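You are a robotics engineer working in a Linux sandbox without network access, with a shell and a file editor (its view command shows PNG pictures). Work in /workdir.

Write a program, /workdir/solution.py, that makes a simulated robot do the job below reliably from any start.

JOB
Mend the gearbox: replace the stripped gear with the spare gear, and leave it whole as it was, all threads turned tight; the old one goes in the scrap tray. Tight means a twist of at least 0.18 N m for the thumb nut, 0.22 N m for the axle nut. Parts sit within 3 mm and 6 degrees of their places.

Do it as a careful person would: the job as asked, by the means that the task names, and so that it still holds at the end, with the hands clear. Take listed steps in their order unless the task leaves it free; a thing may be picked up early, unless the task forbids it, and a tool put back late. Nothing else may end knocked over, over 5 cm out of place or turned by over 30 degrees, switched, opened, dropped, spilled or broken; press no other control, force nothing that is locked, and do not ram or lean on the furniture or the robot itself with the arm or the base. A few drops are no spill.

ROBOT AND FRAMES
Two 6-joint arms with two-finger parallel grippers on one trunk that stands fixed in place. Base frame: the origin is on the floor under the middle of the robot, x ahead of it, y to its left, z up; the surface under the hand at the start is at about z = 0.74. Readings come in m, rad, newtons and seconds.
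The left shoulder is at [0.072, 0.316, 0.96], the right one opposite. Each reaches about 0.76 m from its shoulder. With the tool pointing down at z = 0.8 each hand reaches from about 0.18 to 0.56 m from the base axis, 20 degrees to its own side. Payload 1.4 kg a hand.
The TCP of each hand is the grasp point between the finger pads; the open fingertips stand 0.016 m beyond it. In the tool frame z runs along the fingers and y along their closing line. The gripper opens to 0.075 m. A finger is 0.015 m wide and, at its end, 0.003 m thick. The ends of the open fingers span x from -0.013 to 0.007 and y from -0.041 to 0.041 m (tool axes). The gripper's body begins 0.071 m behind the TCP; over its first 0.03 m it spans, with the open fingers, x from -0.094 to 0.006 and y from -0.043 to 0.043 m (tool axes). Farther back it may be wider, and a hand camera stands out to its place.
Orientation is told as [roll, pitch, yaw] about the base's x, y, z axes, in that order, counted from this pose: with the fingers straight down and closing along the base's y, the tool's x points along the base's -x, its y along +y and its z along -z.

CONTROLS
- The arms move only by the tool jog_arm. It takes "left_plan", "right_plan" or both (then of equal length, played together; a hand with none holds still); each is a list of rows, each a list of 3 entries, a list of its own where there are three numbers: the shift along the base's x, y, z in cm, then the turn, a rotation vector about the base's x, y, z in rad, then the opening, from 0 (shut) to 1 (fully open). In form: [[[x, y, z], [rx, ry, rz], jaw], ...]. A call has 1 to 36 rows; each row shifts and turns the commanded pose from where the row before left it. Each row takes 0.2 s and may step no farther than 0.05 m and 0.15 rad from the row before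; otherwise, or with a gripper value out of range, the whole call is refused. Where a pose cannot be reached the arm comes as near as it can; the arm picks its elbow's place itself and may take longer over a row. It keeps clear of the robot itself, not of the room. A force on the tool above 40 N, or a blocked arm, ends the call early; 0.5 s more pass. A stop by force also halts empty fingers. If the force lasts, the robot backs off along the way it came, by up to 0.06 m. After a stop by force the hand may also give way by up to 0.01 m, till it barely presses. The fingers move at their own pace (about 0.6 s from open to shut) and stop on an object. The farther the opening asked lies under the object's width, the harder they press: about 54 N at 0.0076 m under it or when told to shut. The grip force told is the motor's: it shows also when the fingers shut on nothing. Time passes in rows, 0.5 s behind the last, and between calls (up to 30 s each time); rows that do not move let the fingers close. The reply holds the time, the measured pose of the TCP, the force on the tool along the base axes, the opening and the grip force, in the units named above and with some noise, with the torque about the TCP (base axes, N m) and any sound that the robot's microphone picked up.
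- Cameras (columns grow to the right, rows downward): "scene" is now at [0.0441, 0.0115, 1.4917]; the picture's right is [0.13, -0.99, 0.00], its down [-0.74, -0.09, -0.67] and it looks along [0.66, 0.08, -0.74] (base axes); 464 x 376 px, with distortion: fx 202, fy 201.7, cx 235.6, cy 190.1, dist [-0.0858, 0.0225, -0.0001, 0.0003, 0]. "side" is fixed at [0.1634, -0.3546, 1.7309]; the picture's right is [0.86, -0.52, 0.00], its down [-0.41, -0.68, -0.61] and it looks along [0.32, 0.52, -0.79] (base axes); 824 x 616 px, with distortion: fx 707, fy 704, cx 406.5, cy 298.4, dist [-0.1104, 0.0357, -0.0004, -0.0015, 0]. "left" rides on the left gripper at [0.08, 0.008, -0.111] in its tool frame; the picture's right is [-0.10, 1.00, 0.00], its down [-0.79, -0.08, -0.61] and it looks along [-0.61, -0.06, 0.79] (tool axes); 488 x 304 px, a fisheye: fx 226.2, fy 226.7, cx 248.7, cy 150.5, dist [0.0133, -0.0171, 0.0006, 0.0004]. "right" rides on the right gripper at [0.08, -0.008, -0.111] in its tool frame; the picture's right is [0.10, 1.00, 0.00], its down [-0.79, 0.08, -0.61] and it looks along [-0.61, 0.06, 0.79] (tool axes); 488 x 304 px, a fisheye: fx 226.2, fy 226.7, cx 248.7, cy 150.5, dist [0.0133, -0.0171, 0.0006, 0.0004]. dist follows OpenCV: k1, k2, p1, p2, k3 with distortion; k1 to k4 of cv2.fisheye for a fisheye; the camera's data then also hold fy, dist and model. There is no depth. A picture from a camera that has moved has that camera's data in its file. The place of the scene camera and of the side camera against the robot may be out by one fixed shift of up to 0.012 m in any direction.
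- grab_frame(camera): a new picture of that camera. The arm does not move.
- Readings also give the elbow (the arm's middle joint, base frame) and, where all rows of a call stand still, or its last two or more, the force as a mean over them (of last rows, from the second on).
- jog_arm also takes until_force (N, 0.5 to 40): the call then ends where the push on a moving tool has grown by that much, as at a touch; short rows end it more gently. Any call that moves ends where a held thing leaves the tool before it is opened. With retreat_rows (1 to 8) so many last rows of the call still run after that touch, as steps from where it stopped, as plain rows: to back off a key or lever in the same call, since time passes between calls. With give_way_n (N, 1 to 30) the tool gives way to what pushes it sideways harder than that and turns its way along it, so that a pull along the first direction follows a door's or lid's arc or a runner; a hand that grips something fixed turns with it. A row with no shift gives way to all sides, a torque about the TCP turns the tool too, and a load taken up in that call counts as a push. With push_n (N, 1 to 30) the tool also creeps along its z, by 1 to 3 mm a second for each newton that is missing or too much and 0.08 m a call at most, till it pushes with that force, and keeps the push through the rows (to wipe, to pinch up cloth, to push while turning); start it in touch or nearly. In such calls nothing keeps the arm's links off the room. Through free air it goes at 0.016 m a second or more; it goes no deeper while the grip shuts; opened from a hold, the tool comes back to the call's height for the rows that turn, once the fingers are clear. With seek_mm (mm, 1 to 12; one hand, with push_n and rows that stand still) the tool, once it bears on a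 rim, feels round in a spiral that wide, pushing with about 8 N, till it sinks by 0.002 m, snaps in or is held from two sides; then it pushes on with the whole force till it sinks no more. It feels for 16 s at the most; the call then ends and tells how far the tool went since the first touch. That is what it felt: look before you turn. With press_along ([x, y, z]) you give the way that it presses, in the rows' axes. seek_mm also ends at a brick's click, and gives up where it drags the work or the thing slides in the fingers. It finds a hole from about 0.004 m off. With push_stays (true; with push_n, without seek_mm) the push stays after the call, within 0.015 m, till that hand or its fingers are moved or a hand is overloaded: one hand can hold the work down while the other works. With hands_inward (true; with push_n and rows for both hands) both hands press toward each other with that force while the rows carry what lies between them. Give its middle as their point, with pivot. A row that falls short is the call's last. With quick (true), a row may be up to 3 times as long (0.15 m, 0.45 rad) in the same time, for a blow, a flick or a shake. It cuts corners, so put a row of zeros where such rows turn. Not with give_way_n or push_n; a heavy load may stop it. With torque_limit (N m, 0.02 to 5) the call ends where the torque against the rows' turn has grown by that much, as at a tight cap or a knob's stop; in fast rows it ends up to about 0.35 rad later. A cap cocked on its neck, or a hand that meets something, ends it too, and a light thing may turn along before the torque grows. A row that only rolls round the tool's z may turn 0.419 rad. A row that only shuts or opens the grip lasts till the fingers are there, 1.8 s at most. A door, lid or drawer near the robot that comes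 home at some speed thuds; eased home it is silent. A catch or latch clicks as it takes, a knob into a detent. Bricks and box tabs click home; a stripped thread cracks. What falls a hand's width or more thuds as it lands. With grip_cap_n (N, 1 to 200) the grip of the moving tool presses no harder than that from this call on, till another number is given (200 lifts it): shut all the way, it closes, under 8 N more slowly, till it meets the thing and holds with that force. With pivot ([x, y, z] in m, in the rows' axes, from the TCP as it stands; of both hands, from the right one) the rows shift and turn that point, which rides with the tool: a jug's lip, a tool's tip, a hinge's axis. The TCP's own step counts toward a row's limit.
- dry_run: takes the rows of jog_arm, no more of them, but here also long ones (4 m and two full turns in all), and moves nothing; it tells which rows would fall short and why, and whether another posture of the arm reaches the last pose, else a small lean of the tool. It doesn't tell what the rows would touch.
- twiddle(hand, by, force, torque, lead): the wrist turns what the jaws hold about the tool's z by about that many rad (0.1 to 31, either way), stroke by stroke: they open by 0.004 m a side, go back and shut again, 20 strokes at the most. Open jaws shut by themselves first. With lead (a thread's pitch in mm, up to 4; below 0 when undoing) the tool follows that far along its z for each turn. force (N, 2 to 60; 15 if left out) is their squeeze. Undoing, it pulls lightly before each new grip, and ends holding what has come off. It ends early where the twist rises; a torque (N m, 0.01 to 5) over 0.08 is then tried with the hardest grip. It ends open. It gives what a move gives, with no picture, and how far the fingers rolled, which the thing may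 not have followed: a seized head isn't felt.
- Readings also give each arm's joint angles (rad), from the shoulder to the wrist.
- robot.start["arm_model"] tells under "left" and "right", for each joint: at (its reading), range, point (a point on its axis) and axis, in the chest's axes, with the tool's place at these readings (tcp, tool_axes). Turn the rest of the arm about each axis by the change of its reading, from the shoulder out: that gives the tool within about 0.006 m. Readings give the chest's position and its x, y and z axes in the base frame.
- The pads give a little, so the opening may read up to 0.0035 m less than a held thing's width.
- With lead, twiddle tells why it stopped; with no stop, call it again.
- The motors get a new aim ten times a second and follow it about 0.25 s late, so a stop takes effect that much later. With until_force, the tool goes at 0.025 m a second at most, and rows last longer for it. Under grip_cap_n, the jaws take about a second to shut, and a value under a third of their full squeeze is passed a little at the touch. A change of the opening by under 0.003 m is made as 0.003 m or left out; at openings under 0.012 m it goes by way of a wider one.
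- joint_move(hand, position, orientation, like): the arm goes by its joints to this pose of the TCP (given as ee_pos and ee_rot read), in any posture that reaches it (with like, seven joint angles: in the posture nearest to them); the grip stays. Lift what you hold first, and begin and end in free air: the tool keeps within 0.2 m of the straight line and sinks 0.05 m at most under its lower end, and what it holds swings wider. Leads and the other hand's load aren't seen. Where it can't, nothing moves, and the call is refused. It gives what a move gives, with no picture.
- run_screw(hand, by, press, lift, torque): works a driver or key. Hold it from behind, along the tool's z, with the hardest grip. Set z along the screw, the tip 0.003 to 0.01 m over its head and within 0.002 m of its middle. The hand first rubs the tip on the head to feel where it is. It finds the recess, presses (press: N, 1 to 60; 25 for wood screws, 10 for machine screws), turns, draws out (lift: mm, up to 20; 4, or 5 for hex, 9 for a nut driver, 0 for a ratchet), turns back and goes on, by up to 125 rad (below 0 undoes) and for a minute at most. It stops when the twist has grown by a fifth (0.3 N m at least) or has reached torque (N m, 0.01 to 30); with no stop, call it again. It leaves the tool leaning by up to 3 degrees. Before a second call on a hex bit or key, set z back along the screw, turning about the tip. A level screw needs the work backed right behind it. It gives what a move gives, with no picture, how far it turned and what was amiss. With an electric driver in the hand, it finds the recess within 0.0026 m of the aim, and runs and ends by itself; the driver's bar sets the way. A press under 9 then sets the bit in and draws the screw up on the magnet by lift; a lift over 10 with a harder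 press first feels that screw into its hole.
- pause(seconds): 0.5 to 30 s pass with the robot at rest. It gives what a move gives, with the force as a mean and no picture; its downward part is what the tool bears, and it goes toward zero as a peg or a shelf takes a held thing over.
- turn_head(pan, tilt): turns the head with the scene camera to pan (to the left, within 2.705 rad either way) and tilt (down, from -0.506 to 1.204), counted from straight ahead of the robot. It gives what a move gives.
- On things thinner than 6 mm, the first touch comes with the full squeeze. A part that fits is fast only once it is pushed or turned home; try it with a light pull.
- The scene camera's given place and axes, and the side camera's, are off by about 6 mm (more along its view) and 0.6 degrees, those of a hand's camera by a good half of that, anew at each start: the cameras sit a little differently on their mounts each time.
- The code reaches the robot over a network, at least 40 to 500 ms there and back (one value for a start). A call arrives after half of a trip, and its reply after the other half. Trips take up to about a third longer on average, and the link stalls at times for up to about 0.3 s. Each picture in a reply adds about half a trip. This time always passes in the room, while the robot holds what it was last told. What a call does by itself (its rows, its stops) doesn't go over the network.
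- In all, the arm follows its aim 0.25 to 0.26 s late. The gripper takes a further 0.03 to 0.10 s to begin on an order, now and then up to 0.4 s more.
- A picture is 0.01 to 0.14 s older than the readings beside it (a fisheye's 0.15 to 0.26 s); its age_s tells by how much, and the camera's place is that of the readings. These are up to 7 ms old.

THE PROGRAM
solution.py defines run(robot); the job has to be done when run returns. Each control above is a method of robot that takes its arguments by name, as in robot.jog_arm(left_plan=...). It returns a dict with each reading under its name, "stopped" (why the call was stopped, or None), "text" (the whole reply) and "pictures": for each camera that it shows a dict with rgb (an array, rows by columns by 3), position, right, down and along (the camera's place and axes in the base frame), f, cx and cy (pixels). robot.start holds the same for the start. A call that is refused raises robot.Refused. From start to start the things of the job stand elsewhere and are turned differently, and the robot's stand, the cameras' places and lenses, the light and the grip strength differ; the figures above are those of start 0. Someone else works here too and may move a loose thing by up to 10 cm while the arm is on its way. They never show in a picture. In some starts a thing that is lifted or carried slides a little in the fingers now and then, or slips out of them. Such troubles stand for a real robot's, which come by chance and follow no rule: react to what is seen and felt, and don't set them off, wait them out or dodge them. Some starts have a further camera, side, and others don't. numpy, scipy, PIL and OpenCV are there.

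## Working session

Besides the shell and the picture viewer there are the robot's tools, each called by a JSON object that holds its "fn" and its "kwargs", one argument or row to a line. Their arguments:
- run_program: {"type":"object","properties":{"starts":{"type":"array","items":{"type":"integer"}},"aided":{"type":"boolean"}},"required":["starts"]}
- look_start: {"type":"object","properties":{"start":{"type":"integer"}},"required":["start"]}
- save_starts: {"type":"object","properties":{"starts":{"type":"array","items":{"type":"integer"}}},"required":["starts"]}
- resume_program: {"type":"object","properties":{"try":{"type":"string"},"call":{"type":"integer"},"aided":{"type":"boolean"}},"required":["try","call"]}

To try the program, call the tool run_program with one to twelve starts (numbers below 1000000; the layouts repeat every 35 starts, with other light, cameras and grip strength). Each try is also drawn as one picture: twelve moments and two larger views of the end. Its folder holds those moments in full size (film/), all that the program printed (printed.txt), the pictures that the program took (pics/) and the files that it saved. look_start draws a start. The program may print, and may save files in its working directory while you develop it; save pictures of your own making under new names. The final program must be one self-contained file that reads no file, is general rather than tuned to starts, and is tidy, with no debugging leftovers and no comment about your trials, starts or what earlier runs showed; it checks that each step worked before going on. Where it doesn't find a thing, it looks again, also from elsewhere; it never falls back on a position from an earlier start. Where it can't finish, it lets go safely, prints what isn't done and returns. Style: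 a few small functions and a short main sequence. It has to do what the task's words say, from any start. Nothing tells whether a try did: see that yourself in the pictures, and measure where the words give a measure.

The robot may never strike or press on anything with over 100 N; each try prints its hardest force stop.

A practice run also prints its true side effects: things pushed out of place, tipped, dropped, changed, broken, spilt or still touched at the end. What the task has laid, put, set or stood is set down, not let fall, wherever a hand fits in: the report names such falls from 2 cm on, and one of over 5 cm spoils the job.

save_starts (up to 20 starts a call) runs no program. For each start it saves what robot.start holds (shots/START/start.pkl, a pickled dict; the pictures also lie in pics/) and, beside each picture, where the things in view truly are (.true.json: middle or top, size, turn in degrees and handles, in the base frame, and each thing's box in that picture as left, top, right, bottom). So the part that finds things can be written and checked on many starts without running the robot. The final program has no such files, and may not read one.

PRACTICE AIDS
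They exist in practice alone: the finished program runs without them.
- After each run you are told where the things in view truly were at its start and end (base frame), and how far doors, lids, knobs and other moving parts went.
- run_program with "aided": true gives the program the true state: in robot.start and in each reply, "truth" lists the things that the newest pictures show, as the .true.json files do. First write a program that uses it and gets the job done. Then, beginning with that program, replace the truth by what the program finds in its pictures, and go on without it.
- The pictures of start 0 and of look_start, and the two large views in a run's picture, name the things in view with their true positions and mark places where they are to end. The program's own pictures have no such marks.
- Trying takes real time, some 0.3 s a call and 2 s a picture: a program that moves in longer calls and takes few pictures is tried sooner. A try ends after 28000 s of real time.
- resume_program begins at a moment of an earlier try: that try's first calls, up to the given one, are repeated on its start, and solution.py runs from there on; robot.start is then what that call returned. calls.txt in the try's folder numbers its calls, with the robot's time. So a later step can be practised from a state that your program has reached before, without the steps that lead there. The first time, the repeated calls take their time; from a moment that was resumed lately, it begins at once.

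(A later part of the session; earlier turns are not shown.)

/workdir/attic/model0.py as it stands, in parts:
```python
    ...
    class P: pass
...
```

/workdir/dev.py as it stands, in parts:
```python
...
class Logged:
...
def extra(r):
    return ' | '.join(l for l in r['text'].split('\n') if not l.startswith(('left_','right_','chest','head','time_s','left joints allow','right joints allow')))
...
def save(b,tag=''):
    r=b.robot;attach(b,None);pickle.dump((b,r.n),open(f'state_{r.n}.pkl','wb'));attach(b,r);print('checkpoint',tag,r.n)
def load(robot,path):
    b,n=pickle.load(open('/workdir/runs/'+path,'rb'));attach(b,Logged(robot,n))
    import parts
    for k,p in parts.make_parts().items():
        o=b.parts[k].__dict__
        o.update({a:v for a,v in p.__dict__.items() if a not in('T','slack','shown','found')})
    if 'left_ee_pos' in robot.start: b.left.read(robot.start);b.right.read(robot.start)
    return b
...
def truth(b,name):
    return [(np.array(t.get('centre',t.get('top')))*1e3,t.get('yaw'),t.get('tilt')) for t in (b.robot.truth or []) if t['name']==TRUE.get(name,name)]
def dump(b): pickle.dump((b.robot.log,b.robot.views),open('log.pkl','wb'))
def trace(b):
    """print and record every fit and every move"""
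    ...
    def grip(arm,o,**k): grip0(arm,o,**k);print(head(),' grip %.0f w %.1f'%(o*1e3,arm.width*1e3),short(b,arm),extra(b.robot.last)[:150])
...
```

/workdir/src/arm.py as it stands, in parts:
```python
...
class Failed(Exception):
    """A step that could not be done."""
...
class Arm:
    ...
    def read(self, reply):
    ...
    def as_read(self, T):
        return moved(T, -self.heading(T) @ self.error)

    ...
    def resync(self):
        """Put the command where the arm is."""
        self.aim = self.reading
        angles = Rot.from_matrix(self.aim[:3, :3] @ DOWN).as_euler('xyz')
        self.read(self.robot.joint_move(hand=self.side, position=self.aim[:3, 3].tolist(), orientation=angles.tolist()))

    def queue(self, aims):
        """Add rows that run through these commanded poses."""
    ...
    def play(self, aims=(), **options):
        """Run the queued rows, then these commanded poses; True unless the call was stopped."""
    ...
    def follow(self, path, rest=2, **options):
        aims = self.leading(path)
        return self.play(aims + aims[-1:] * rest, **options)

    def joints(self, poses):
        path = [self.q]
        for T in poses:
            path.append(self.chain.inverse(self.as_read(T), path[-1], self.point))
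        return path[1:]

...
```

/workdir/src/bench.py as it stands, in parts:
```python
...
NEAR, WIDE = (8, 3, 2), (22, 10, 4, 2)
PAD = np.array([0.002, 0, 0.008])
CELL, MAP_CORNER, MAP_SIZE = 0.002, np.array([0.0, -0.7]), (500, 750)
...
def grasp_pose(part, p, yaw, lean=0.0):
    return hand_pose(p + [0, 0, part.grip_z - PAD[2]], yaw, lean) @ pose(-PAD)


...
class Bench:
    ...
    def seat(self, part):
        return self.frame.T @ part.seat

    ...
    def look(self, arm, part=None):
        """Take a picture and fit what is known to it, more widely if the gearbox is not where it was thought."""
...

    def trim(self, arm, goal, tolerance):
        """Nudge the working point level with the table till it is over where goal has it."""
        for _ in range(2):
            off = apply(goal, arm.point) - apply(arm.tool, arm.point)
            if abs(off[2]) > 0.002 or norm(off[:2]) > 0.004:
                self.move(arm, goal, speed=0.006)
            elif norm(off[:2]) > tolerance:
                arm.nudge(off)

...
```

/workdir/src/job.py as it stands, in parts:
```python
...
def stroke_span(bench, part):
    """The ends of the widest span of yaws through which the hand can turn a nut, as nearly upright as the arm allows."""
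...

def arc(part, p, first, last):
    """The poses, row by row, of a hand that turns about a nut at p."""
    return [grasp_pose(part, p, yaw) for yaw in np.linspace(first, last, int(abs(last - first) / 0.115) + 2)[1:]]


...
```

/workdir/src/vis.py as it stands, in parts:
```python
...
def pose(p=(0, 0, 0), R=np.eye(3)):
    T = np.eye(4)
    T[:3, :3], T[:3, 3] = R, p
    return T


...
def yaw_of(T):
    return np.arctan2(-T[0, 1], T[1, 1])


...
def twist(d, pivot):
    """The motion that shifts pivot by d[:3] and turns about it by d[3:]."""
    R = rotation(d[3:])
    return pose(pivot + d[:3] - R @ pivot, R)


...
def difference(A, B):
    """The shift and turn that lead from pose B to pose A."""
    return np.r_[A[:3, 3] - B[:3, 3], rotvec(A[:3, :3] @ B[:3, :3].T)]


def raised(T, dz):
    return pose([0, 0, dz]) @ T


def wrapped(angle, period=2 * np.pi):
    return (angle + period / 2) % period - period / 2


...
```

```bash
cd /workdir && python3 ov.py 022 2.6 2 all crop && python3 - <<'EOF'
import sys,pickle;sys.path.insert(0,'/workdir/src')
from bench import *
np.set_printoptions(precision=1,suppress=True,linewidth=200)
log,views=pickle.load(open('runs/022_start0/log.pkl','rb'))
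for r in views:
    print(r['n'],(inv(r['tool'])@r['poses']['near thumb nut'])[:3,3]*1e3,r['tool'][:3,3]*1e3,r['poses']['frame'][:3,3]*1e3)
for n,name,k,r in log:
    if 'left_ee_pos' in r and 991<=n<=1000: print(n,name,np.array(r['left_ee_pos'])*1e3,np.array(r['left_ee_rot'])*1e3,r['left_width'],np.array(r['left_joint angles'])*1e3)
EOF
```

```text
996 [ 4.4  0.5 19. ] [505.9 232.5 835.8] [507. 350. 740.]
1007 [ 6.6  0.5 16.7] [505.4 230.7 831.4] [507. 350. 740.]
991 jog_arm [506.  233.9 834.2] [  -40.   -28. -1698.] 0.026 [  232.   846.     0.  1204.  1127.  1539. -1468.]
992 jog_arm [509.6 240.6 836.6] [  42.   19. 1770.] 0.0409 [  26.  791.    0. 1302. 1087. 1543. 1796.]
993 jog_arm [506.  233.5 833.8] [  -36.   -28. -1698.] 0.0253 [  234.   843.     0.  1210.  1122.  1539. -1466.]
994 jog_arm [505.9 234.7 833.4] [  -39.   -25. -1697.] 0.0412 [  232.   845.     0.  1210.  1124.  1543. -1464.]
995 joint_move [505.9 235.1 833.4] [  -40.   -23. -1697.] 0.0412 [  232.   845.     0.  1210.  1124.  1543. -1464.]
997 jog_arm [506.6 241.6 834.7] [  42.   30. 1770.] 0.0412 [  21.  780.    0. 1332. 1066. 1532. 1789.]
998 jog_arm [505.9 232.2 832.3] [  -24.   -49. -1703.] 0.0255 [  229.   829.     0.  1239.  1094.  1518. -1475.]
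999 jog_arm [506.8 241.6 834.9] [  40.   30. 1766.] 0.0407 [  21.  778.    0. 1332. 1063. 1534. 1785.]
1000 jog_arm [505.6 231.7 831.9] [  -23.   -49. -1705.] 0.0253 [  230.   826.     0.  1244.  1089.  1520. -1477.]
```

View /workdir/tmp/a.png

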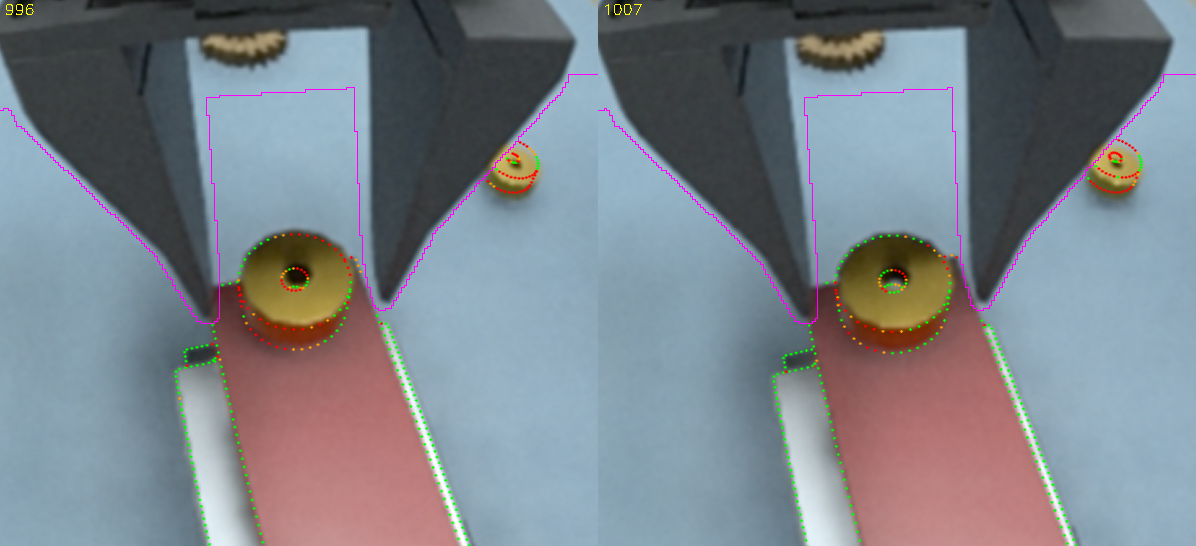

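```bash
cd /workdir && python3 - <<'EOF'
p='src/bench.py';s=open(p).read()
s=s.replace("PAD = np.array([0.002, 0, 0.008])","PAD = np.array([0, 0, 0.008])")
open(p,'w').write(s)
p='src/job.py';s=open(p).read()
s=s[:s.index('def arc(part')]+'''def arc(T, centre, angle):
    """The poses, row by row, in which a hand at T turns about an upright axis."""
    return [twist(np.r_[0, 0, 0, 0, 0, a], centre) @ T for a in np.linspace(0, angle, int(abs(angle) / 0.115) + 2)[1:]]


def stroke(arm, part, angle, press, pull, **options):
    """Shut on a nut and turn it, with the command lower by press on the way and higher by pull at the end."""
    poses = arc(raised(arm.tool, -press), part.T[:3, 3], angle)
    poses += [raised(poses[-1], pull * k) for k in (0.5, 1) if pull]
    arm.opening = 0
    arm.queue([arm.aim] * 2)
    return arm.follow(arm.joints(poses), grip_cap_n=200, **options)


def swing_back(bench, part, yaw, bias):
    """Open and go round the nut to this yaw, aiming off by bias; return how to aim off next time."""
    arm, centre = bench.left, part.T[:3, 3]
    goal, bearing = grasp_pose(part, centre, yaw), arm.chain.bearing(centre)
    angle = wrapped(yaw - bearing) - wrapped(yaw_of(arm.tool) - bearing)
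    arm.resync()
    arm.opening = part.opening
    arm.queue([arm.aim] * 2)
    poses = arc(grasp_pose(part, centre, yaw - angle), centre, angle)
    if not arm.follow(arm.joints([pose(bias * (i + 1) / len(poses)) @ T for i, T in enumerate(poses)])):
        raise Failed(f'the hand was stopped at the {part.name}: {arm.stopped}')
    bench.look(arm)
    miss = (goal - arm.tool)[:3, 3]
    bench.trim(arm, goal, 0.002, 0.003)
    return np.clip(bias + 0.7 * miss, -0.008, 0.008)
'''
open(p,'w').write(s)
p='src/bench.py';s=open(p).read()
s=s.replace("def trim(self, arm, goal, tolerance):","def trim(self, arm, goal, tolerance, in_height=0.002):").replace("abs(off[2]) > 0.002 or","abs(off[2]) > in_height or")
open(p,'w').write(s)
EOF
cat > solution.py <<'EOF'
import sys;sys.path.insert(0,'/workdir')
from dev import *
from job import *
R=np.radians
def run(robot):
    b=load(robot,'022_start0/state_1003.pkl');arm=b.left;P=b.parts;lg=b.robot;p=P['near thumb nut'];trace(b)
    def show(tag):
        print(lg.n,tag,'yaw %.1f'%np.degrees(yaw_of(arm.tool)),'lead',difference(arm.aim,arm.reading)[3:]*1e3,'nut',(inv(arm.tool)@p.T)[:3,3]*1e3,'F',arm.force,'M',arm.torque*1e3,'w %.1f'%(arm.width*1e3),lg.last['left_gripper_force'],extra(lg.last)[:100],[(float(t[0][2]),t[1]) for t in truth(b,p.name) if abs(t[0][1]-237)<10])
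    try:
        last,first=stroke_span(b,p);bias=np.zeros(3);arm.resync()
        for i in range(7):
            bias=swing_back(b,p,first,bias);show('back')
            ok=stroke(arm,p,last-first,.002,0,torque_limit=.25);show('stroke')
            p.T=raised(p.T,-min(p.pitch*(first-last)/2/np.pi,(p.T-b.seat(p))[2,3]))
            if not ok and i>1: break
        save(b,'stopped')
        for way in (-1,1,-1):
            swing_back(b,p,0,np.zeros(3));arm.grip(0,grip_cap_n=200);arm.resync();show('gripped')
            T=arm.tool;c=p.T[:3,3]
            for k in range(1,14):
                arm.play([twist(np.r_[0,0,0,0,0,way*.025*k],c)@arm.as_read(T)]*2);show('more %d'%k)
    finally:
        dump(b)
EOF
```

```text
(no output)
```

{"fn": "resume_program", "kwargs": {
  "try": "022_start0",
  "call": 1003,
  "aided": true
}}

```text
start 0: the program ran to its end; ended at 2554 s after 71 calls; force stops 0; side effects: drive nut0 is still touched; picture: runs/023_start0/film.png
truly, at the start (base frame, m): spare gear middle [0.614, 0.213, 0.754], turned -5.0 degrees; output gear middle [0.507, 0.35, 0.827], turned -90.0 degrees; drive wheel middle [0.507, 0.35, 0.854], turned -90.0 degrees; bearing bridge middle [0.507, 0.317, 0.809], turned -90.0 degrees; spacer middle [0.507, 0.35, 0.877], turned -90.0 degrees; thumb nut middle [0.507, 0.398, 0.821], turned -90.0 degrees; thumb nut middle [0.507, 0.237, 0.821], turned -90.0 degrees; axle nut middle [0.507, 0.35, 0.891], turned -90.0 degrees; stripped gear middle [0.507, 0.307, 0.786], turned -90.0 degrees; scrap tray top [0.54, -0.203, 0.744], turned -88.0 degrees; scrap tray middle [0.54, -0.203, 0.754], turned -88.0 degrees
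truly, at the end (base frame, m): spare gear middle [0.507, 0.307, 0.786], turned -87.0 degrees; output gear middle [0.507, 0.35, 0.827], turned 147.0 degrees; drive wheel middle [0.291, 0.357, 0.769], turned 179.0 degrees; bearing bridge middle [0.507, 0.318, 0.809], turned -90.0 degrees; spacer middle [0.399, 0.517, 0.744], turned -180.0 degrees; thumb nut middle [0.507, 0.237, 0.821], turned 49.0 degrees; thumb nut middle [0.376, 0.151, 0.747], turned 81.0 degrees; axle nut middle [0.345, 0.345, 0.749], turned 100.0 degrees; stripped gear middle [0.482, 0.01, 0.754], turned 2.0 degrees; scrap tray top [0.54, -0.203, 0.744], turned -88.0 degrees; scrap tray middle [0.54, -0.203, 0.754], turned -88.0 degrees; leaflet middle [0.844, 0.204, 0.873], turned -92.0 degrees
w 25.8 54.5  [(821.0, 58.0)]
1053 more 11 yaw 13.3 lead [-1.7 -6.9 42.6] nut [-1.2  0.7 17.7] F [2.7 0.3 1.8] M [-150. -220. -180.] w 25.8 54.2  [(821.0, 59.0)]
1054 more 12 yaw 14.9 lead [-2.5 -3.6 39.7] nut [-1.1  0.8 17.7] F [6.3 0.6 4.1] M [ -50.   80. -150.] w 25.8 53.8  [(821.0, 61.0)]
1055 more 13 yaw 16.4 lead [-2.2 -4.7 38.8] nut [-1.2  1.2 18. ] F [5.2 0.  3.9] M [-160. -110. -130.] w 25.8 54.4  [(821.0, 63.0)]
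1058 t2535  fit l err [  1.4   1.    0.1  20.4 -27.8 -24. ] box 0.69   
1059 t2537  nudge [-2.6 -0.1]  tcp [  -0.7 -112.3   94.8] yaw 1
1060 t2538  grip 0 w 25.3  tcp [  -0.6 -112.5   94.9] yaw 1 
1061 gripped yaw 0.8 lead [-0.6  2.7 -0.8] nut [-0.  -0.8 20.6] F [0.7 0.  0.5] M [ 30. -30.  10.] w 25.3 54.0  [(821.0, 63.0)]
1062 more 1 yaw 0.7 lead [ -1.5   0.2 -21.8] nut [-0.  -0.6 20.6] F [-1.3 -0.1 -0.5] M [ 50. -10. 100.] w 25.3 54.1  [(821.0, 63.0)]
1063 more 2 yaw 0.3 lead [ -0.7   0.7 -40.8] nut [ 0.1 -0.2 20.5] F [-0.9 -0.1  0.5] M [230.  30. 170.] w 25.3 54.0  [(821.0, 62.0)]
1064 more 3 yaw -1.0 lead [ -0.4   1.6 -43.5] nut [ 0.1 -0.4 20.5] F [ 0.  -1.4 -0.1] M [ 80. 120. 210.] w 25.3 54.0  [(821.0, 61.0)]
1065 more 4 yaw -2.2 lead [  1.6   1.9 -47.3] nut [-0.1 -0.3 20.5] F [-0.4 -1.1  0. ] M [ 70. 120. 200.] w 25.3 54.2  [(821.0, 60.0)]
1066 more 5 yaw -3.6 lead [  2.9   2.9 -47.3] nut [-0.1 -0.3 20.5] F [-1.1 -2.2  0.1] M [250. 130. 240.] w 25.3 54.3  [(821.0, 59.0)]
1067 more 6 yaw -4.9 lead [  3.2   2.5 -49.3] nut [-0.2 -0.4 20.4] F [-2.7 -0.2 -0.9] M [140.  20. 330.] w 25.3 54.4  [(821.0, 57.0)]
1068 more 7 yaw -6.0 lead [  3.6   2.8 -54.9] nut [-0.3 -0.4 20.4] F [-3.3 -1.6 -0.2] M [180. -20. 320.] w 25.3 54.4  [(821.0, 56.0)]
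1069 more 8 yaw -7.5 lead [  2.9   2.1 -55. ] nut [-0.5 -0.4 20.4] F [-5.9  0.7 -0.1] M [ 70. -50. 310.] w 25.3 54.0  [(821.0, 55.0)]
1070 more 9 yaw -8.7 lead [  5.3   3.1 -58.9] nut [-0.4 -0.4 20.4] F [-4.2  1.  -0.7] M [210. -30. 330.] w 25.3 54.5  [(821.0, 54.0)]
1071 more 10 yaw -9.7 lead [  3.6   2.8 -66.8] nut [-0.6 -0.5 20.4] F [-5.5  0.2 -0.2] M [  60. -100.  330.] w 25.3 54.5  [(821.0, 53.0)]
1072 more 11 yaw -11.0 lead [  4.1   3.1 -68.3] nut [-0.6 -0.5 20.4] F [-5.3  0.8  0.1] M [140. -70. 420.] w 25.3 54.3  [(821.0, 51.0)]
1073 more 12 yaw -12.1 lead [  4.1   3.3 -73.4] nut [-0.6 -0.6 20.4] F [-4.9  0.7 -0.9] M [120. -90. 400.] w 25.3 53.3  [(821.0, 50.0)]
1074 more 13 yaw -13.5 lead [  2.8   3.5 -73.8] nut [-0.6 -0.6 20.3] F [-5.5  0.4  0.2] M [110. -70. 460.] w 25.3 53.6  [(821.0, 49.0)]
```

```bash
cd /workdir; cat runs/023_start0/printed.txt | cut -c1-230
```

```text
1007 t2434  fit l err [ -2.1  -0.4   0.1  26.1 -20.2 -24.5] box 0.81   
1008 t2436  nudge [ 3.  -1.8]  tcp [  -1.8 -112.5   93.4] yaw 100
1008 back yaw 99.9 lead [-17.9 -27.    0.9] nut [ 0.5 -1.9 18.2] F [-0.3  0.2  0. ] M [ 50.  70. -10.] w 41.4 0.0  [(823.0, -95.0)]
1009 stroke yaw -98.9 lead [-35.9 -50.6 -42.8] nut [ 1.1  2.5 16.3] F [-0.4  0.4 -1.4] M [  10. -560.   50.] w 25.8 54.1  [(822.0, 67.0)]
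1012 t2457  fit l err [ -2.1   0.2   0.4  28.6 -20.3 -22.1] box 0.81   
1013 t2459  nudge [-1.4  3.2]  tcp [   0.4 -112.8   95.5] yaw 100
1013 back yaw 99.8 lead [18.2 19.1 -1.9] nut [ 0.6  0.4 20.8] F [ 1.1  0.1 -0.1] M [-40. -30. -20.] w 40.7 0.0  [(822.0, 67.0)]
1014 stroke yaw -99.3 lead [-41.5 -44.  -38.8] nut [-0.4  2.7 19.1] F [ 2.8  0.4 -1.1] M [  70. -460.   40.] w 25.3 53.8  [(822.0, -131.0)]
1017 t2476  fit l err [ -2.    0.3   0.   29.2 -19.8 -22.8] box 0.81   
1017 back yaw 99.3 lead [-15.3 -40.   14.2] nut [-0.1  0.9 20.9] F [ 3.9  0.  -0.5] M [50. 50.  0.] w 41.4 0.0  [(822.0, -131.0)]
1018 stroke yaw -70.2 lead [ -15.3  -60.7 -555.5] nut [-3.   2.1 18.7] F [-1.3  1.   1.6] M [ -10.  -60. -180.] w 25.8 54.3 stopped in row 30 (left hand): the torque grew by the amount asked; the commanded pose is now the me [(821
checkpoint stopped 1018
1021 t2492  fit l err [  0.1  -2.1  -0.5  17.3 -19.8 -32.5] box 0.69   
1022 t2494  move l  tcp [   0.9 -114.6   93.2] yaw -0 miss [ 0.9 -1.6 -0.8] F [ 2.9 -1.   0.2] w 40.7 
1023 t2496  grip 0 w 25.3  tcp [   0.9 -113.6   93.3] yaw -0 
1024 gripped yaw -0.4 lead [-0.8  0.2  2.9] nut [ 1.1  1.2 18.8] F [1.1 0.3 0.2] M [110.  80. -10.] w 25.3 54.0  [(821.0, 59.0)]
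1025 more 1 yaw -0.6 lead [  0.1  -1.2 -21.7] nut [ 0.7  1.8 18.5] F [-0.2 -0.9  0.4] M [110.  40.  70.] w 25.3 53.8  [(821.0, 59.0)]
1026 more 2 yaw -0.8 lead [  0.   -1.5 -42.4] nut [ 0.5  2.4 18.5] F [-0.8 -1.1 -0.5] M [ 90.  20. 190.] w 25.3 53.8  [(821.0, 59.0)]
1027 more 3 yaw -1.8 lead [ -0.1  -2.1 -49.1] nut [ 0.3  2.3 18.6] F [-3.2 -1.  -0.1] M [ 90.   0. 230.] w 25.3 53.4  [(821.0, 58.0)]
1028 more 4 yaw -3.1 lead [  0.1  -1.8 -53.1] nut [ 0.4  2.3 18.6] F [-3.8  0.1  0.9] M [ 30.  10. 280.] w 25.3 54.0  [(821.0, 57.0)]
1029 more 5 yaw -4.6 lead [  2.5  -1.8 -51.8] nut [ 0.3  2.4 18.5] F [-4.1 -0.2  0.1] M [ 70. -20. 310.] w 25.3 53.8  [(821.0, 55.0)]
1030 more 6 yaw -5.6 lead [  4.5  -1.5 -58.2] nut [ 0.4  2.4 18.4] F [-3.2 -0.6 -0.1] M [ 80. -10. 330.] w 25.3 54.2  [(821.0, 54.0)]
1031 more 7 yaw -6.8 lead [  3.9  -0.5 -62.1] nut [ 0.4  2.4 18.4] F [-2.5  0.8 -0.5] M [-10.  10. 350.] w 25.3 54.1  [(821.0, 53.0)]
1032 more 8 yaw -8.3 lead [  5.7  -0.5 -61.3] nut [ 0.5  2.3 18.5] F [-0.6  0.1  0.1] M [-20.  60. 390.] w 25.1 53.7  [(821.0, 52.0)]
1033 more 9 yaw -9.4 lead [  6.2  -1.6 -68.1] nut [ 0.3  2.4 18.5] F [-4.5  0.1  0. ] M [-70. -50. 380.] w 25.1 54.4  [(821.0, 51.0)]
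1034 more 10 yaw -10.7 lead [  5.9  -1.5 -70.3] nut [ 0.4  2.4 18.4] F [-4.5  0.1  0.1] M [  10. -100.  400.] w 25.1 54.1  [(821.0, 50.0)]
1035 more 11 yaw -11.9 lead [  7.1  -1.7 -73. ] nut [ 0.4  2.4 18.4] F [-4.1  0.4 -0.3] M [  0. -70. 470.] w 25.1 54.3  [(821.0, 49.0)]
1036 more 12 yaw -13.3 lead [  7.4  -1.  -73.8] nut [ 0.7  2.5 18.3] F [-3.9  0.5 -0.2] M [ -10. -110.  470.] w 25.1 54.3  [(821.0, 48.0)]
1037 more 13 yaw -14.5 lead [  8.   -0.9 -78.7] nut [ 0.7  2.4 18.4] F [-3.7 -1.  -1.1] M [ -10. -120.  530.] w 25.1 54.1  [(821.0, 47.0)]
1040 t2514  fit l err [ -0.1  -2.2  -0.6  15.3 -19.1 -33.9] box 0.7   
1041 t2516  grip 0 w 25.8  tcp [  -0.6 -112.8   92.2] yaw 0 
1042 gripped yaw -0.0 lead [ 1.8 -3.2  1.8] nut [-1.4  0.9 17.7] F [0.6 0.9 0.4] M [ 30.  80. -20.] w 25.8 54.3  [(821.0, 47.0)]
1043 more 1 yaw 0.1 lead [ 1.3 -0.3 22.6] nut [-1.4  0.8 17.6] F [0.7 0.9 0.1] M [ -60.  -10. -130.] w 25.8 53.6  [(821.0, 47.0)]
1044 more 2 yaw 0.3 lead [ 1.6 -0.1 44.7] nut [-1.3  0.7 17.6] F [1.8 0.2 0.8] M [-140.   40. -180.] w 25.8 53.7  [(821.0, 47.0)]
1045 more 3 yaw 0.6 lead [ 1.3  0.6 64.5] nut [-1.3  0.6 17.6] F [1.7 0.8 0.8] M [-220.  -30. -420.] w 25.8 54.3  [(821.0, 47.0)]
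1046 more 4 yaw 2.0 lead [ 0.6 -0.4 63.5] nut [-1.2  0.7 17.6] F [2.3 1.  1.2] M [-210. -130. -410.] w 25.8 54.3  [(821.0, 49.0)]
1047 more 5 yaw 3.7 lead [-0.1 -1.1 60.2] nut [-1.2  0.7 17.6] F [1.8 0.3 3. ] M [-210. -100. -360.] w 25.8 53.8  [(821.0, 50.0)]
1048 more 6 yaw 5.1 lead [-0.3 -2.8 60.7] nut [-1.2  0.7 17.7] F [2.3 0.5 2.3] M [-270. -110. -380.] w 25.8 53.9  [(821.0, 51.0)]
1049 more 7 yaw 6.5 lead [-1.3 -4.  60.1] nut [-1.1  0.7 17.7] F [2.2 0.  0.9] M [-260. -120. -280.] w 25.8 54.1  [(821.0, 53.0)]
1050 more 8 yaw 8.2 lead [ 0.  -5.6 56.6] nut [-1.1  0.7 17.7] F [ 2.8 -1.   2.7] M [-200. -180. -270.] w 25.8 54.4  [(821.0, 55.0)]
1051 more 9 yaw 10.2 lead [-0.9 -2.7 46.3] nut [-1.   0.7 17.7] F [3.6 0.9 1.6] M [-140.   50. -260.] w 25.8 53.5  [(821.0, 56.0)]
1052 more 10 yaw 11.6 lead [-0.6 -4.7 46.1] nut [-1.1  0.8 17.7] F [2.  0.5 1.1] M [-100. -210. -210.] w 25.8 54.5  [(821.0, 58.0)]
1053 more 11 yaw 13.3 lead [-1.7 -6.9 42.6] nut [-1.2  0.7 17.7] F [2.7 0.3 1.8] M [-150. -220. -180.] w 25.8 54.2  [(821.0, 59.0)]
1054 more 12 yaw 14.9 lead [-2.5 -3.6 39.7] nut [-1.1  0.8 17.7] F [6.3 0.6 4.1] M [ -50.   80. -150.] w 25.8 53.8  [(821.0, 61.0)]
1055 more 13 yaw 16.4 lead [-2.2 -4.7 38.8] nut [-1.2  1.2 18. ] F [5.2 0.  3.9] M [-160. -110. -130.] w 25.8 54.4  [(821.0, 63.0)]
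1058 t2535  fit l err [  1.4   1.    0.1  20.4 -27.8 -24. ] box 0.69   
1059 t2537  nudge [-2.6 -0.1]  tcp [  -0.7 -112.3   94.8] yaw 1
1060 t2538  grip 0 w 25.3  tcp [  -0.6 -112.5   94.9] yaw 1 
1061 gripped yaw 0.8 lead [-0.6  2.7 -0.8] nut [-0.  -0.8 20.6] F [0.7 0.  0.5] M [ 30. -30.  10.] w 25.3 54.0  [(821.0, 63.0)]
1062 more 1 yaw 0.7 lead [ -1.5   0.2 -21.8] nut [-0.  -0.6 20.6] F [-1.3 -0.1 -0.5] M [ 50. -10. 100.] w 25.3 54.1  [(821.0, 63.0)]
1063 more 2 yaw 0.3 lead [ -0.7   0.7 -40.8] nut [ 0.1 -0.2 20.5] F [-0.9 -0.1  0.5] M [230.  30. 170.] w 25.3 54.0  [(821.0, 62.0)]
1064 more 3 yaw -1.0 lead [ -0.4   1.6 -43.5] nut [ 0.1 -0.4 20.5] F [ 0.  -1.4 -0.1] M [ 80. 120. 210.] w 25.3 54.0  [(821.0, 61.0)]
1065 more 4 yaw -2.2 lead [  1.6   1.9 -47.3] nut [-0.1 -0.3 20.5] F [-0.4 -1.1  0. ] M [ 70. 120. 200.] w 25.3 54.2  [(821.0, 60.0)]
1066 more 5 yaw -3.6 lead [  2.9   2.9 -47.3] nut [-0.1 -0.3 20.5] F [-1.1 -2.2  0.1] M [250. 130. 240.] w 25.3 54.3  [(821.0, 59.0)]
1067 more 6 yaw -4.9 lead [  3.2   2.5 -49.3] nut [-0.2 -0.4 20.4] F [-2.7 -0.2 -0.9] M [140.  20. 330.] w 25.3 54.4  [(821.0, 57.0)]
1068 more 7 yaw -6.0 lead [  3.6   2.8 -54.9] nut [-0.3 -0.4 20.4] F [-3.3 -1.6 -0.2] M [180. -20. 320.] w 25.3 54.4  [(821.0, 56.0)]
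1069 more 8 yaw -7.5 lead [  2.9   2.1 -55. ] nut [-0.5 -0.4 20.4] F [-5.9  0.7 -0.1] M [ 70. -50. 310.] w 25.3 54.0  [(821.0, 55.0)]
1070 more 9 yaw -8.7 lead [  5.3   3.1 -58.9] nut [-0.4 -0.4 20.4] F [-4.2  1.  -0.7] M [210. -30. 330.] w 25.3 54.5  [(821.0, 54.0)]
1071 more 10 yaw -9.7 lead [  3.6   2.8 -66.8] nut [-0.6 -0.5 20.4] F [-5.5  0.2 -0.2] M [  60. -100.  330.] w 25.3 54.5  [(821.0, 53.0)]
1072 more 11 yaw -11.0 lead [  4.1   3.1 -68.3] nut [-0.6 -0.5 20.4] F [-5.3  0.8  0.1] M [140. -70. 420.] w 25.3 54.3  [(821.0, 51.0)]
1073 more 12 yaw -12.1 lead [  4.1   3.3 -73.4] nut [-0.6 -0.6 20.4] F [-4.9  0.7 -0.9] M [120. -90. 400.] w 25.3 53.3  [(821.0, 50.0)]
1074 more 13 yaw -13.5 lead [  2.8   3.5 -73.8] nut [-0.6 -0.6 20.3] F [-5.5  0.4  0.2] M [110. -70. 460.] w 25.3 53.6  [(821.0, 49.0)]
```

```bash
cd /workdir && cat > solution.py <<'EOF'
import sys;sys.path.insert(0,'/workdir')
from dev import *
from job import *
R=np.radians
def run(robot):
    b=load(robot,'023_start0/state_1018.pkl');arm=b.left;P=b.parts;lg=b.robot;p=P['near thumb nut'];trace(b)
    def show(tag):
        print(lg.n,tag,'yaw %.1f'%np.degrees(yaw_of(arm.tool)),'lead',difference(arm.aim,arm.reading)[3:]*1e3,'nut',(inv(arm.tool)@p.T)[:3,3]*1e3,'M',arm.torque*1e3,'w %.1f'%(arm.width*1e3),lg.last['left_gripper_force'],extra(lg.last)[:100],[(float(t[0][2]),t[1]) for t in truth(b,p.name) if abs(t[0][1]-237)<10])
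    try:
        for way in (-1,):
            swing_back(b,p,.6,np.zeros(3));arm.grip(0,grip_cap_n=200);arm.resync();show('gripped')
            T=arm.tool;c=p.T[:3,3]
            for k in range(1,30):
                arm.play([twist(np.r_[0,0,0,0,0,way*.06*k],c)@arm.as_read(T)]*2);show('more %d'%k)
                if arm.stopped: break
    finally:
        dump(b)
EOF
```

```text
(no output)
```

{"fn": "resume_program", "kwargs": {
  "try": "023_start0",
  "call": 1018,
  "aided": true
}}

```text
start 0: the program ran to its end; ended at 2530 s after 34 calls; force stops 0; side effects: none; picture: runs/024_start0/film.png
truly, at the start (base frame, m): spare gear middle [0.614, 0.213, 0.754], turned -5.0 degrees; output gear middle [0.507, 0.35, 0.827], turned -90.0 degrees; drive wheel middle [0.507, 0.35, 0.854], turned -90.0 degrees; bearing bridge middle [0.507, 0.317, 0.809], turned -90.0 degrees; spacer middle [0.507, 0.35, 0.877], turned -90.0 degrees; thumb nut middle [0.507, 0.398, 0.821], turned -90.0 degrees; thumb nut middle [0.507, 0.237, 0.821], turned -90.0 degrees; axle nut middle [0.507, 0.35, 0.891], turned -90.0 degrees; stripped gear middle [0.507, 0.307, 0.786], turned -90.0 degrees; scrap tray top [0.54, -0.203, 0.744], turned -88.0 degrees; scrap tray middle [0.54, -0.203, 0.754], turned -88.0 degrees
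truly, at the end (base frame, m): spare gear middle [0.507, 0.307, 0.786], turned -87.0 degrees; output gear middle [0.507, 0.35, 0.827], turned 147.0 degrees; drive wheel middle [0.291, 0.357, 0.769], turned 179.0 degrees; bearing bridge middle [0.507, 0.318, 0.809], turned -90.0 degrees; spacer middle [0.399, 0.517, 0.744], turned -180.0 degrees; thumb nut middle [0.507, 0.237, 0.821], turned 31.0 degrees; thumb nut middle [0.376, 0.151, 0.747], turned 81.0 degrees; axle nut middle [0.345, 0.345, 0.749], turned 100.0 degrees; stripped gear middle [0.482, 0.01, 0.754], turned 2.0 degrees; scrap tray top [0.54, -0.203, 0.744], turned -88.0 degrees; leaflet middle [0.844, 0.204, 0.873], turned -92.0 degrees; scrap tray middle [0.54, -0.203, 0.754], turned -88.0 degrees
.0)]
1033 more 10 yaw 5.3 lead [  13.7   -1.9 -105.5] nut [-0.7  1.7 18.4] M [-20.  40. 740.] w 25.3 54.2  [(821.0, 39.0)]
1034 more 11 yaw 2.0 lead [  14.1   -4.7 -109.3] nut [-0.8  1.7 18.4] M [-80. -10. 800.] w 25.3 54.2  [(821.0, 37.0)]
1035 more 12 yaw -1.5 lead [  15.4   -3.6 -108. ] nut [-0.8  1.8 18.4] M [-80.   0. 710.] w 25.5 53.8  [(821.0, 35.0)]
1036 more 13 yaw -5.4 lead [  16.    -2.5 -100.1] nut [-0.7  2.  18.3] M [-170.  -20.  630.] w 25.8 54.3  [(821.0, 35.0)]
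1037 more 14 yaw -9.4 lead [ 17.7  -4.  -90.5] nut [-0.9  2.1 18.3] M [-100.   10.  540.] w 25.8 54.0  [(821.0, 35.0)]
1038 more 15 yaw -13.4 lead [ 19.7  -1.9 -80.7] nut [-0.3  2.1 18.2] M [-100.  -20.  450.] w 25.8 54.1  [(821.0, 34.0)]
1039 more 16 yaw -17.8 lead [ 21.2  -2.  -64. ] nut [ 0.4  2.3 18.4] M [-110.    0.  330.] w 25.8 54.5  [(821.0, 34.0)]
1040 more 17 yaw -21.8 lead [ 22.7  -1.7 -53.6] nut [ 1.1  2.3 18.4] M [-120.   10.  230.] w 25.5 54.6  [(821.0, 34.0)]
1041 more 18 yaw -25.3 lead [ 19.6  -2.6 -52.6] nut [ 1.6  2.6 18.3] M [-230.   30.  290.] w 25.3 54.1  [(821.0, 34.0)]
1042 more 19 yaw -27.4 lead [ 20.9  -2.1 -75.9] nut [ 2.2  2.5 18.3] M [-230.  120.  480.] w 25.1 54.0  [(821.0, 34.0)]
1043 more 20 yaw -29.5 lead [ 22.8  -0.7 -98.7] nut [ 2.8  2.4 18. ] M [-120.   60.  650.] w 25.1 53.8  [(821.0, 33.0)]
1044 more 21 yaw -32.4 lead [  23.7    2.2 -107.5] nut [ 3.3  2.4 18. ] M [-190.   30.  740.] w 25.3 53.9  [(821.0, 33.0)]
1045 more 22 yaw -36.2 lead [  25.2   -0.5 -101.9] nut [ 4.   2.4 18. ] M [-220.   50.  680.] w 25.5 54.1  [(821.0, 32.0)]
1046 more 23 yaw -40.4 lead [ 24.2  -1.9 -89. ] nut [ 4.8  2.4 17.8] M [-230.   90.  600.] w 25.5 53.9  [(821.0, 32.0)]
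1047 more 24 yaw -45.6 lead [ 28.2   6.5 -57.9] nut [ 6.   2.4 17.8] M [-220.   50.  120.] w 25.5 53.9  [(821.0, 32.0)]
1048 more 25 yaw -49.7 lead [ 29.9   3.9 -46.3] nut [ 7.1  2.4 17.7] M [-180.  200.  230.] w 25.1 53.7  [(821.0, 32.0)]
1049 more 26 yaw -52.6 lead [ 31.5   5.5 -55.3] nut [ 7.6  2.4 17.7] M [-200.  190.  370.] w 24.8 54.4  [(821.0, 32.0)]
1050 more 27 yaw -55.5 lead [ 32.5   7.1 -65.3] nut [ 8.4  2.2 17.7] M [-260.  190.  500.] w 24.8 54.3  [(821.0, 31.0)]
1051 more 28 yaw -58.6 lead [ 34.5   9.5 -71.8] nut [ 9.   2.  17.6] M [-240.  130.  480.] w 24.8 54.3  [(821.0, 31.0)]
1052 more 29 yaw -65.6 lead [47.2 22.  -9. ] nut [18.6  1.2 15.3] M [-50.  20.  20.] w 0.0 34.8 stopped in row 2 (left hand): the held thing left the tool; the commanded pose is now the measured o [(821.0, 31.0)]
```

```bash
cd /workdir; cat runs/024_start0/printed.txt | cut -c1-230
```

```text
1021 t2493  fit l err [ -1.1  -1.9  -1.   20.4 -14.6 -31.3] box 0.73   
1022 t2495  grip 0 w 25.5  tcp [   0.6 -112.7   93. ] yaw 34 
1023 gripped yaw 33.6 lead [ 1.8 -2.9  2.8] nut [-0.4  0.1 18.7] M [-70.   0. -30.] w 25.5 54.3  [(821.0, 59.0)]
1024 more 1 yaw 32.4 lead [  1.4  -1.8 -39.8] nut [-2.   0.7 18.5] M [ 20.  60. 180.] w 25.3 54.3  [(821.0, 59.0)]
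1025 more 2 yaw 29.5 lead [  3.3   0.3 -48.1] nut [-1.8  0.7 18.4] M [ 30. -10. 260.] w 25.3 53.8  [(821.0, 57.0)]
1026 more 3 yaw 26.2 lead [  5.8   1.6 -51.1] nut [-1.7  1.1 18.4] M [-20.  10. 290.] w 25.3 53.9  [(821.0, 55.0)]
1027 more 4 yaw 23.4 lead [  6.1   1.4 -62.2] nut [-1.5  1.1 18.4] M [-60. -30. 360.] w 25.3 53.9  [(821.0, 53.0)]
1028 more 5 yaw 20.3 lead [  5.9  -4.7 -68.3] nut [-1.4  1.3 18.5] M [ 40. -90. 410.] w 25.1 53.9  [(821.0, 51.0)]
1029 more 6 yaw 17.2 lead [  6.5  -4.2 -73.5] nut [-1.3  1.3 18.4] M [ -80. -170.  470.] w 25.1 53.8  [(821.0, 48.0)]
1030 more 7 yaw 14.1 lead [  9.1  -1.6 -79.9] nut [-1.4  1.5 18.4] M [ -90. -150.  490.] w 25.1 53.8  [(821.0, 46.0)]
1031 more 8 yaw 11.2 lead [  9.6  -2.6 -89.8] nut [-1.   1.4 18.4] M [-110.  -10.  610.] w 25.3 54.1  [(821.0, 43.0)]
1032 more 9 yaw 8.0 lead [ 11.5  -5.9 -93.5] nut [-1.1  1.5 18.4] M [-30. -50. 690.] w 25.3 53.7  [(821.0, 41.0)]
1033 more 10 yaw 5.3 lead [  13.7   -1.9 -105.5] nut [-0.7  1.7 18.4] M [-20.  40. 740.] w 25.3 54.2  [(821.0, 39.0)]
1034 more 11 yaw 2.0 lead [  14.1   -4.7 -109.3] nut [-0.8  1.7 18.4] M [-80. -10. 800.] w 25.3 54.2  [(821.0, 37.0)]
1035 more 12 yaw -1.5 lead [  15.4   -3.6 -108. ] nut [-0.8  1.8 18.4] M [-80.   0. 710.] w 25.5 53.8  [(821.0, 35.0)]
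1036 more 13 yaw -5.4 lead [  16.    -2.5 -100.1] nut [-0.7  2.  18.3] M [-170.  -20.  630.] w 25.8 54.3  [(821.0, 35.0)]
1037 more 14 yaw -9.4 lead [ 17.7  -4.  -90.5] nut [-0.9  2.1 18.3] M [-100.   10.  540.] w 25.8 54.0  [(821.0, 35.0)]
1038 more 15 yaw -13.4 lead [ 19.7  -1.9 -80.7] nut [-0.3  2.1 18.2] M [-100.  -20.  450.] w 25.8 54.1  [(821.0, 34.0)]
1039 more 16 yaw -17.8 lead [ 21.2  -2.  -64. ] nut [ 0.4  2.3 18.4] M [-110.    0.  330.] w 25.8 54.5  [(821.0, 34.0)]
1040 more 17 yaw -21.8 lead [ 22.7  -1.7 -53.6] nut [ 1.1  2.3 18.4] M [-120.   10.  230.] w 25.5 54.6  [(821.0, 34.0)]
1041 more 18 yaw -25.3 lead [ 19.6  -2.6 -52.6] nut [ 1.6  2.6 18.3] M [-230.   30.  290.] w 25.3 54.1  [(821.0, 34.0)]
1042 more 19 yaw -27.4 lead [ 20.9  -2.1 -75.9] nut [ 2.2  2.5 18.3] M [-230.  120.  480.] w 25.1 54.0  [(821.0, 34.0)]
1043 more 20 yaw -29.5 lead [ 22.8  -0.7 -98.7] nut [ 2.8  2.4 18. ] M [-120.   60.  650.] w 25.1 53.8  [(821.0, 33.0)]
1044 more 21 yaw -32.4 lead [  23.7    2.2 -107.5] nut [ 3.3  2.4 18. ] M [-190.   30.  740.] w 25.3 53.9  [(821.0, 33.0)]
1045 more 22 yaw -36.2 lead [  25.2   -0.5 -101.9] nut [ 4.   2.4 18. ] M [-220.   50.  680.] w 25.5 54.1  [(821.0, 32.0)]
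1046 more 23 yaw -40.4 lead [ 24.2  -1.9 -89. ] nut [ 4.8  2.4 17.8] M [-230.   90.  600.] w 25.5 53.9  [(821.0, 32.0)]
1047 more 24 yaw -45.6 lead [ 28.2   6.5 -57.9] nut [ 6.   2.4 17.8] M [-220.   50.  120.] w 25.5 53.9  [(821.0, 32.0)]
1048 more 25 yaw -49.7 lead [ 29.9   3.9 -46.3] nut [ 7.1  2.4 17.7] M [-180.  200.  230.] w 25.1 53.7  [(821.0, 32.0)]
1049 more 26 yaw -52.6 lead [ 31.5   5.5 -55.3] nut [ 7.6  2.4 17.7] M [-200.  190.  370.] w 24.8 54.4  [(821.0, 32.0)]
1050 more 27 yaw -55.5 lead [ 32.5   7.1 -65.3] nut [ 8.4  2.2 17.7] M [-260.  190.  500.] w 24.8 54.3  [(821.0, 31.0)]
1051 more 28 yaw -58.6 lead [ 34.5   9.5 -71.8] nut [ 9.   2.  17.6] M [-240.  130.  480.] w 24.8 54.3  [(821.0, 31.0)]
1052 more 29 yaw -65.6 lead [47.2 22.  -9. ] nut [18.6  1.2 15.3] M [-50.  20.  20.] w 0.0 34.8 stopped in row 2 (left hand): the held thing left the tool; the commanded pose is now the measured o [(821.0, 31.0)]
```

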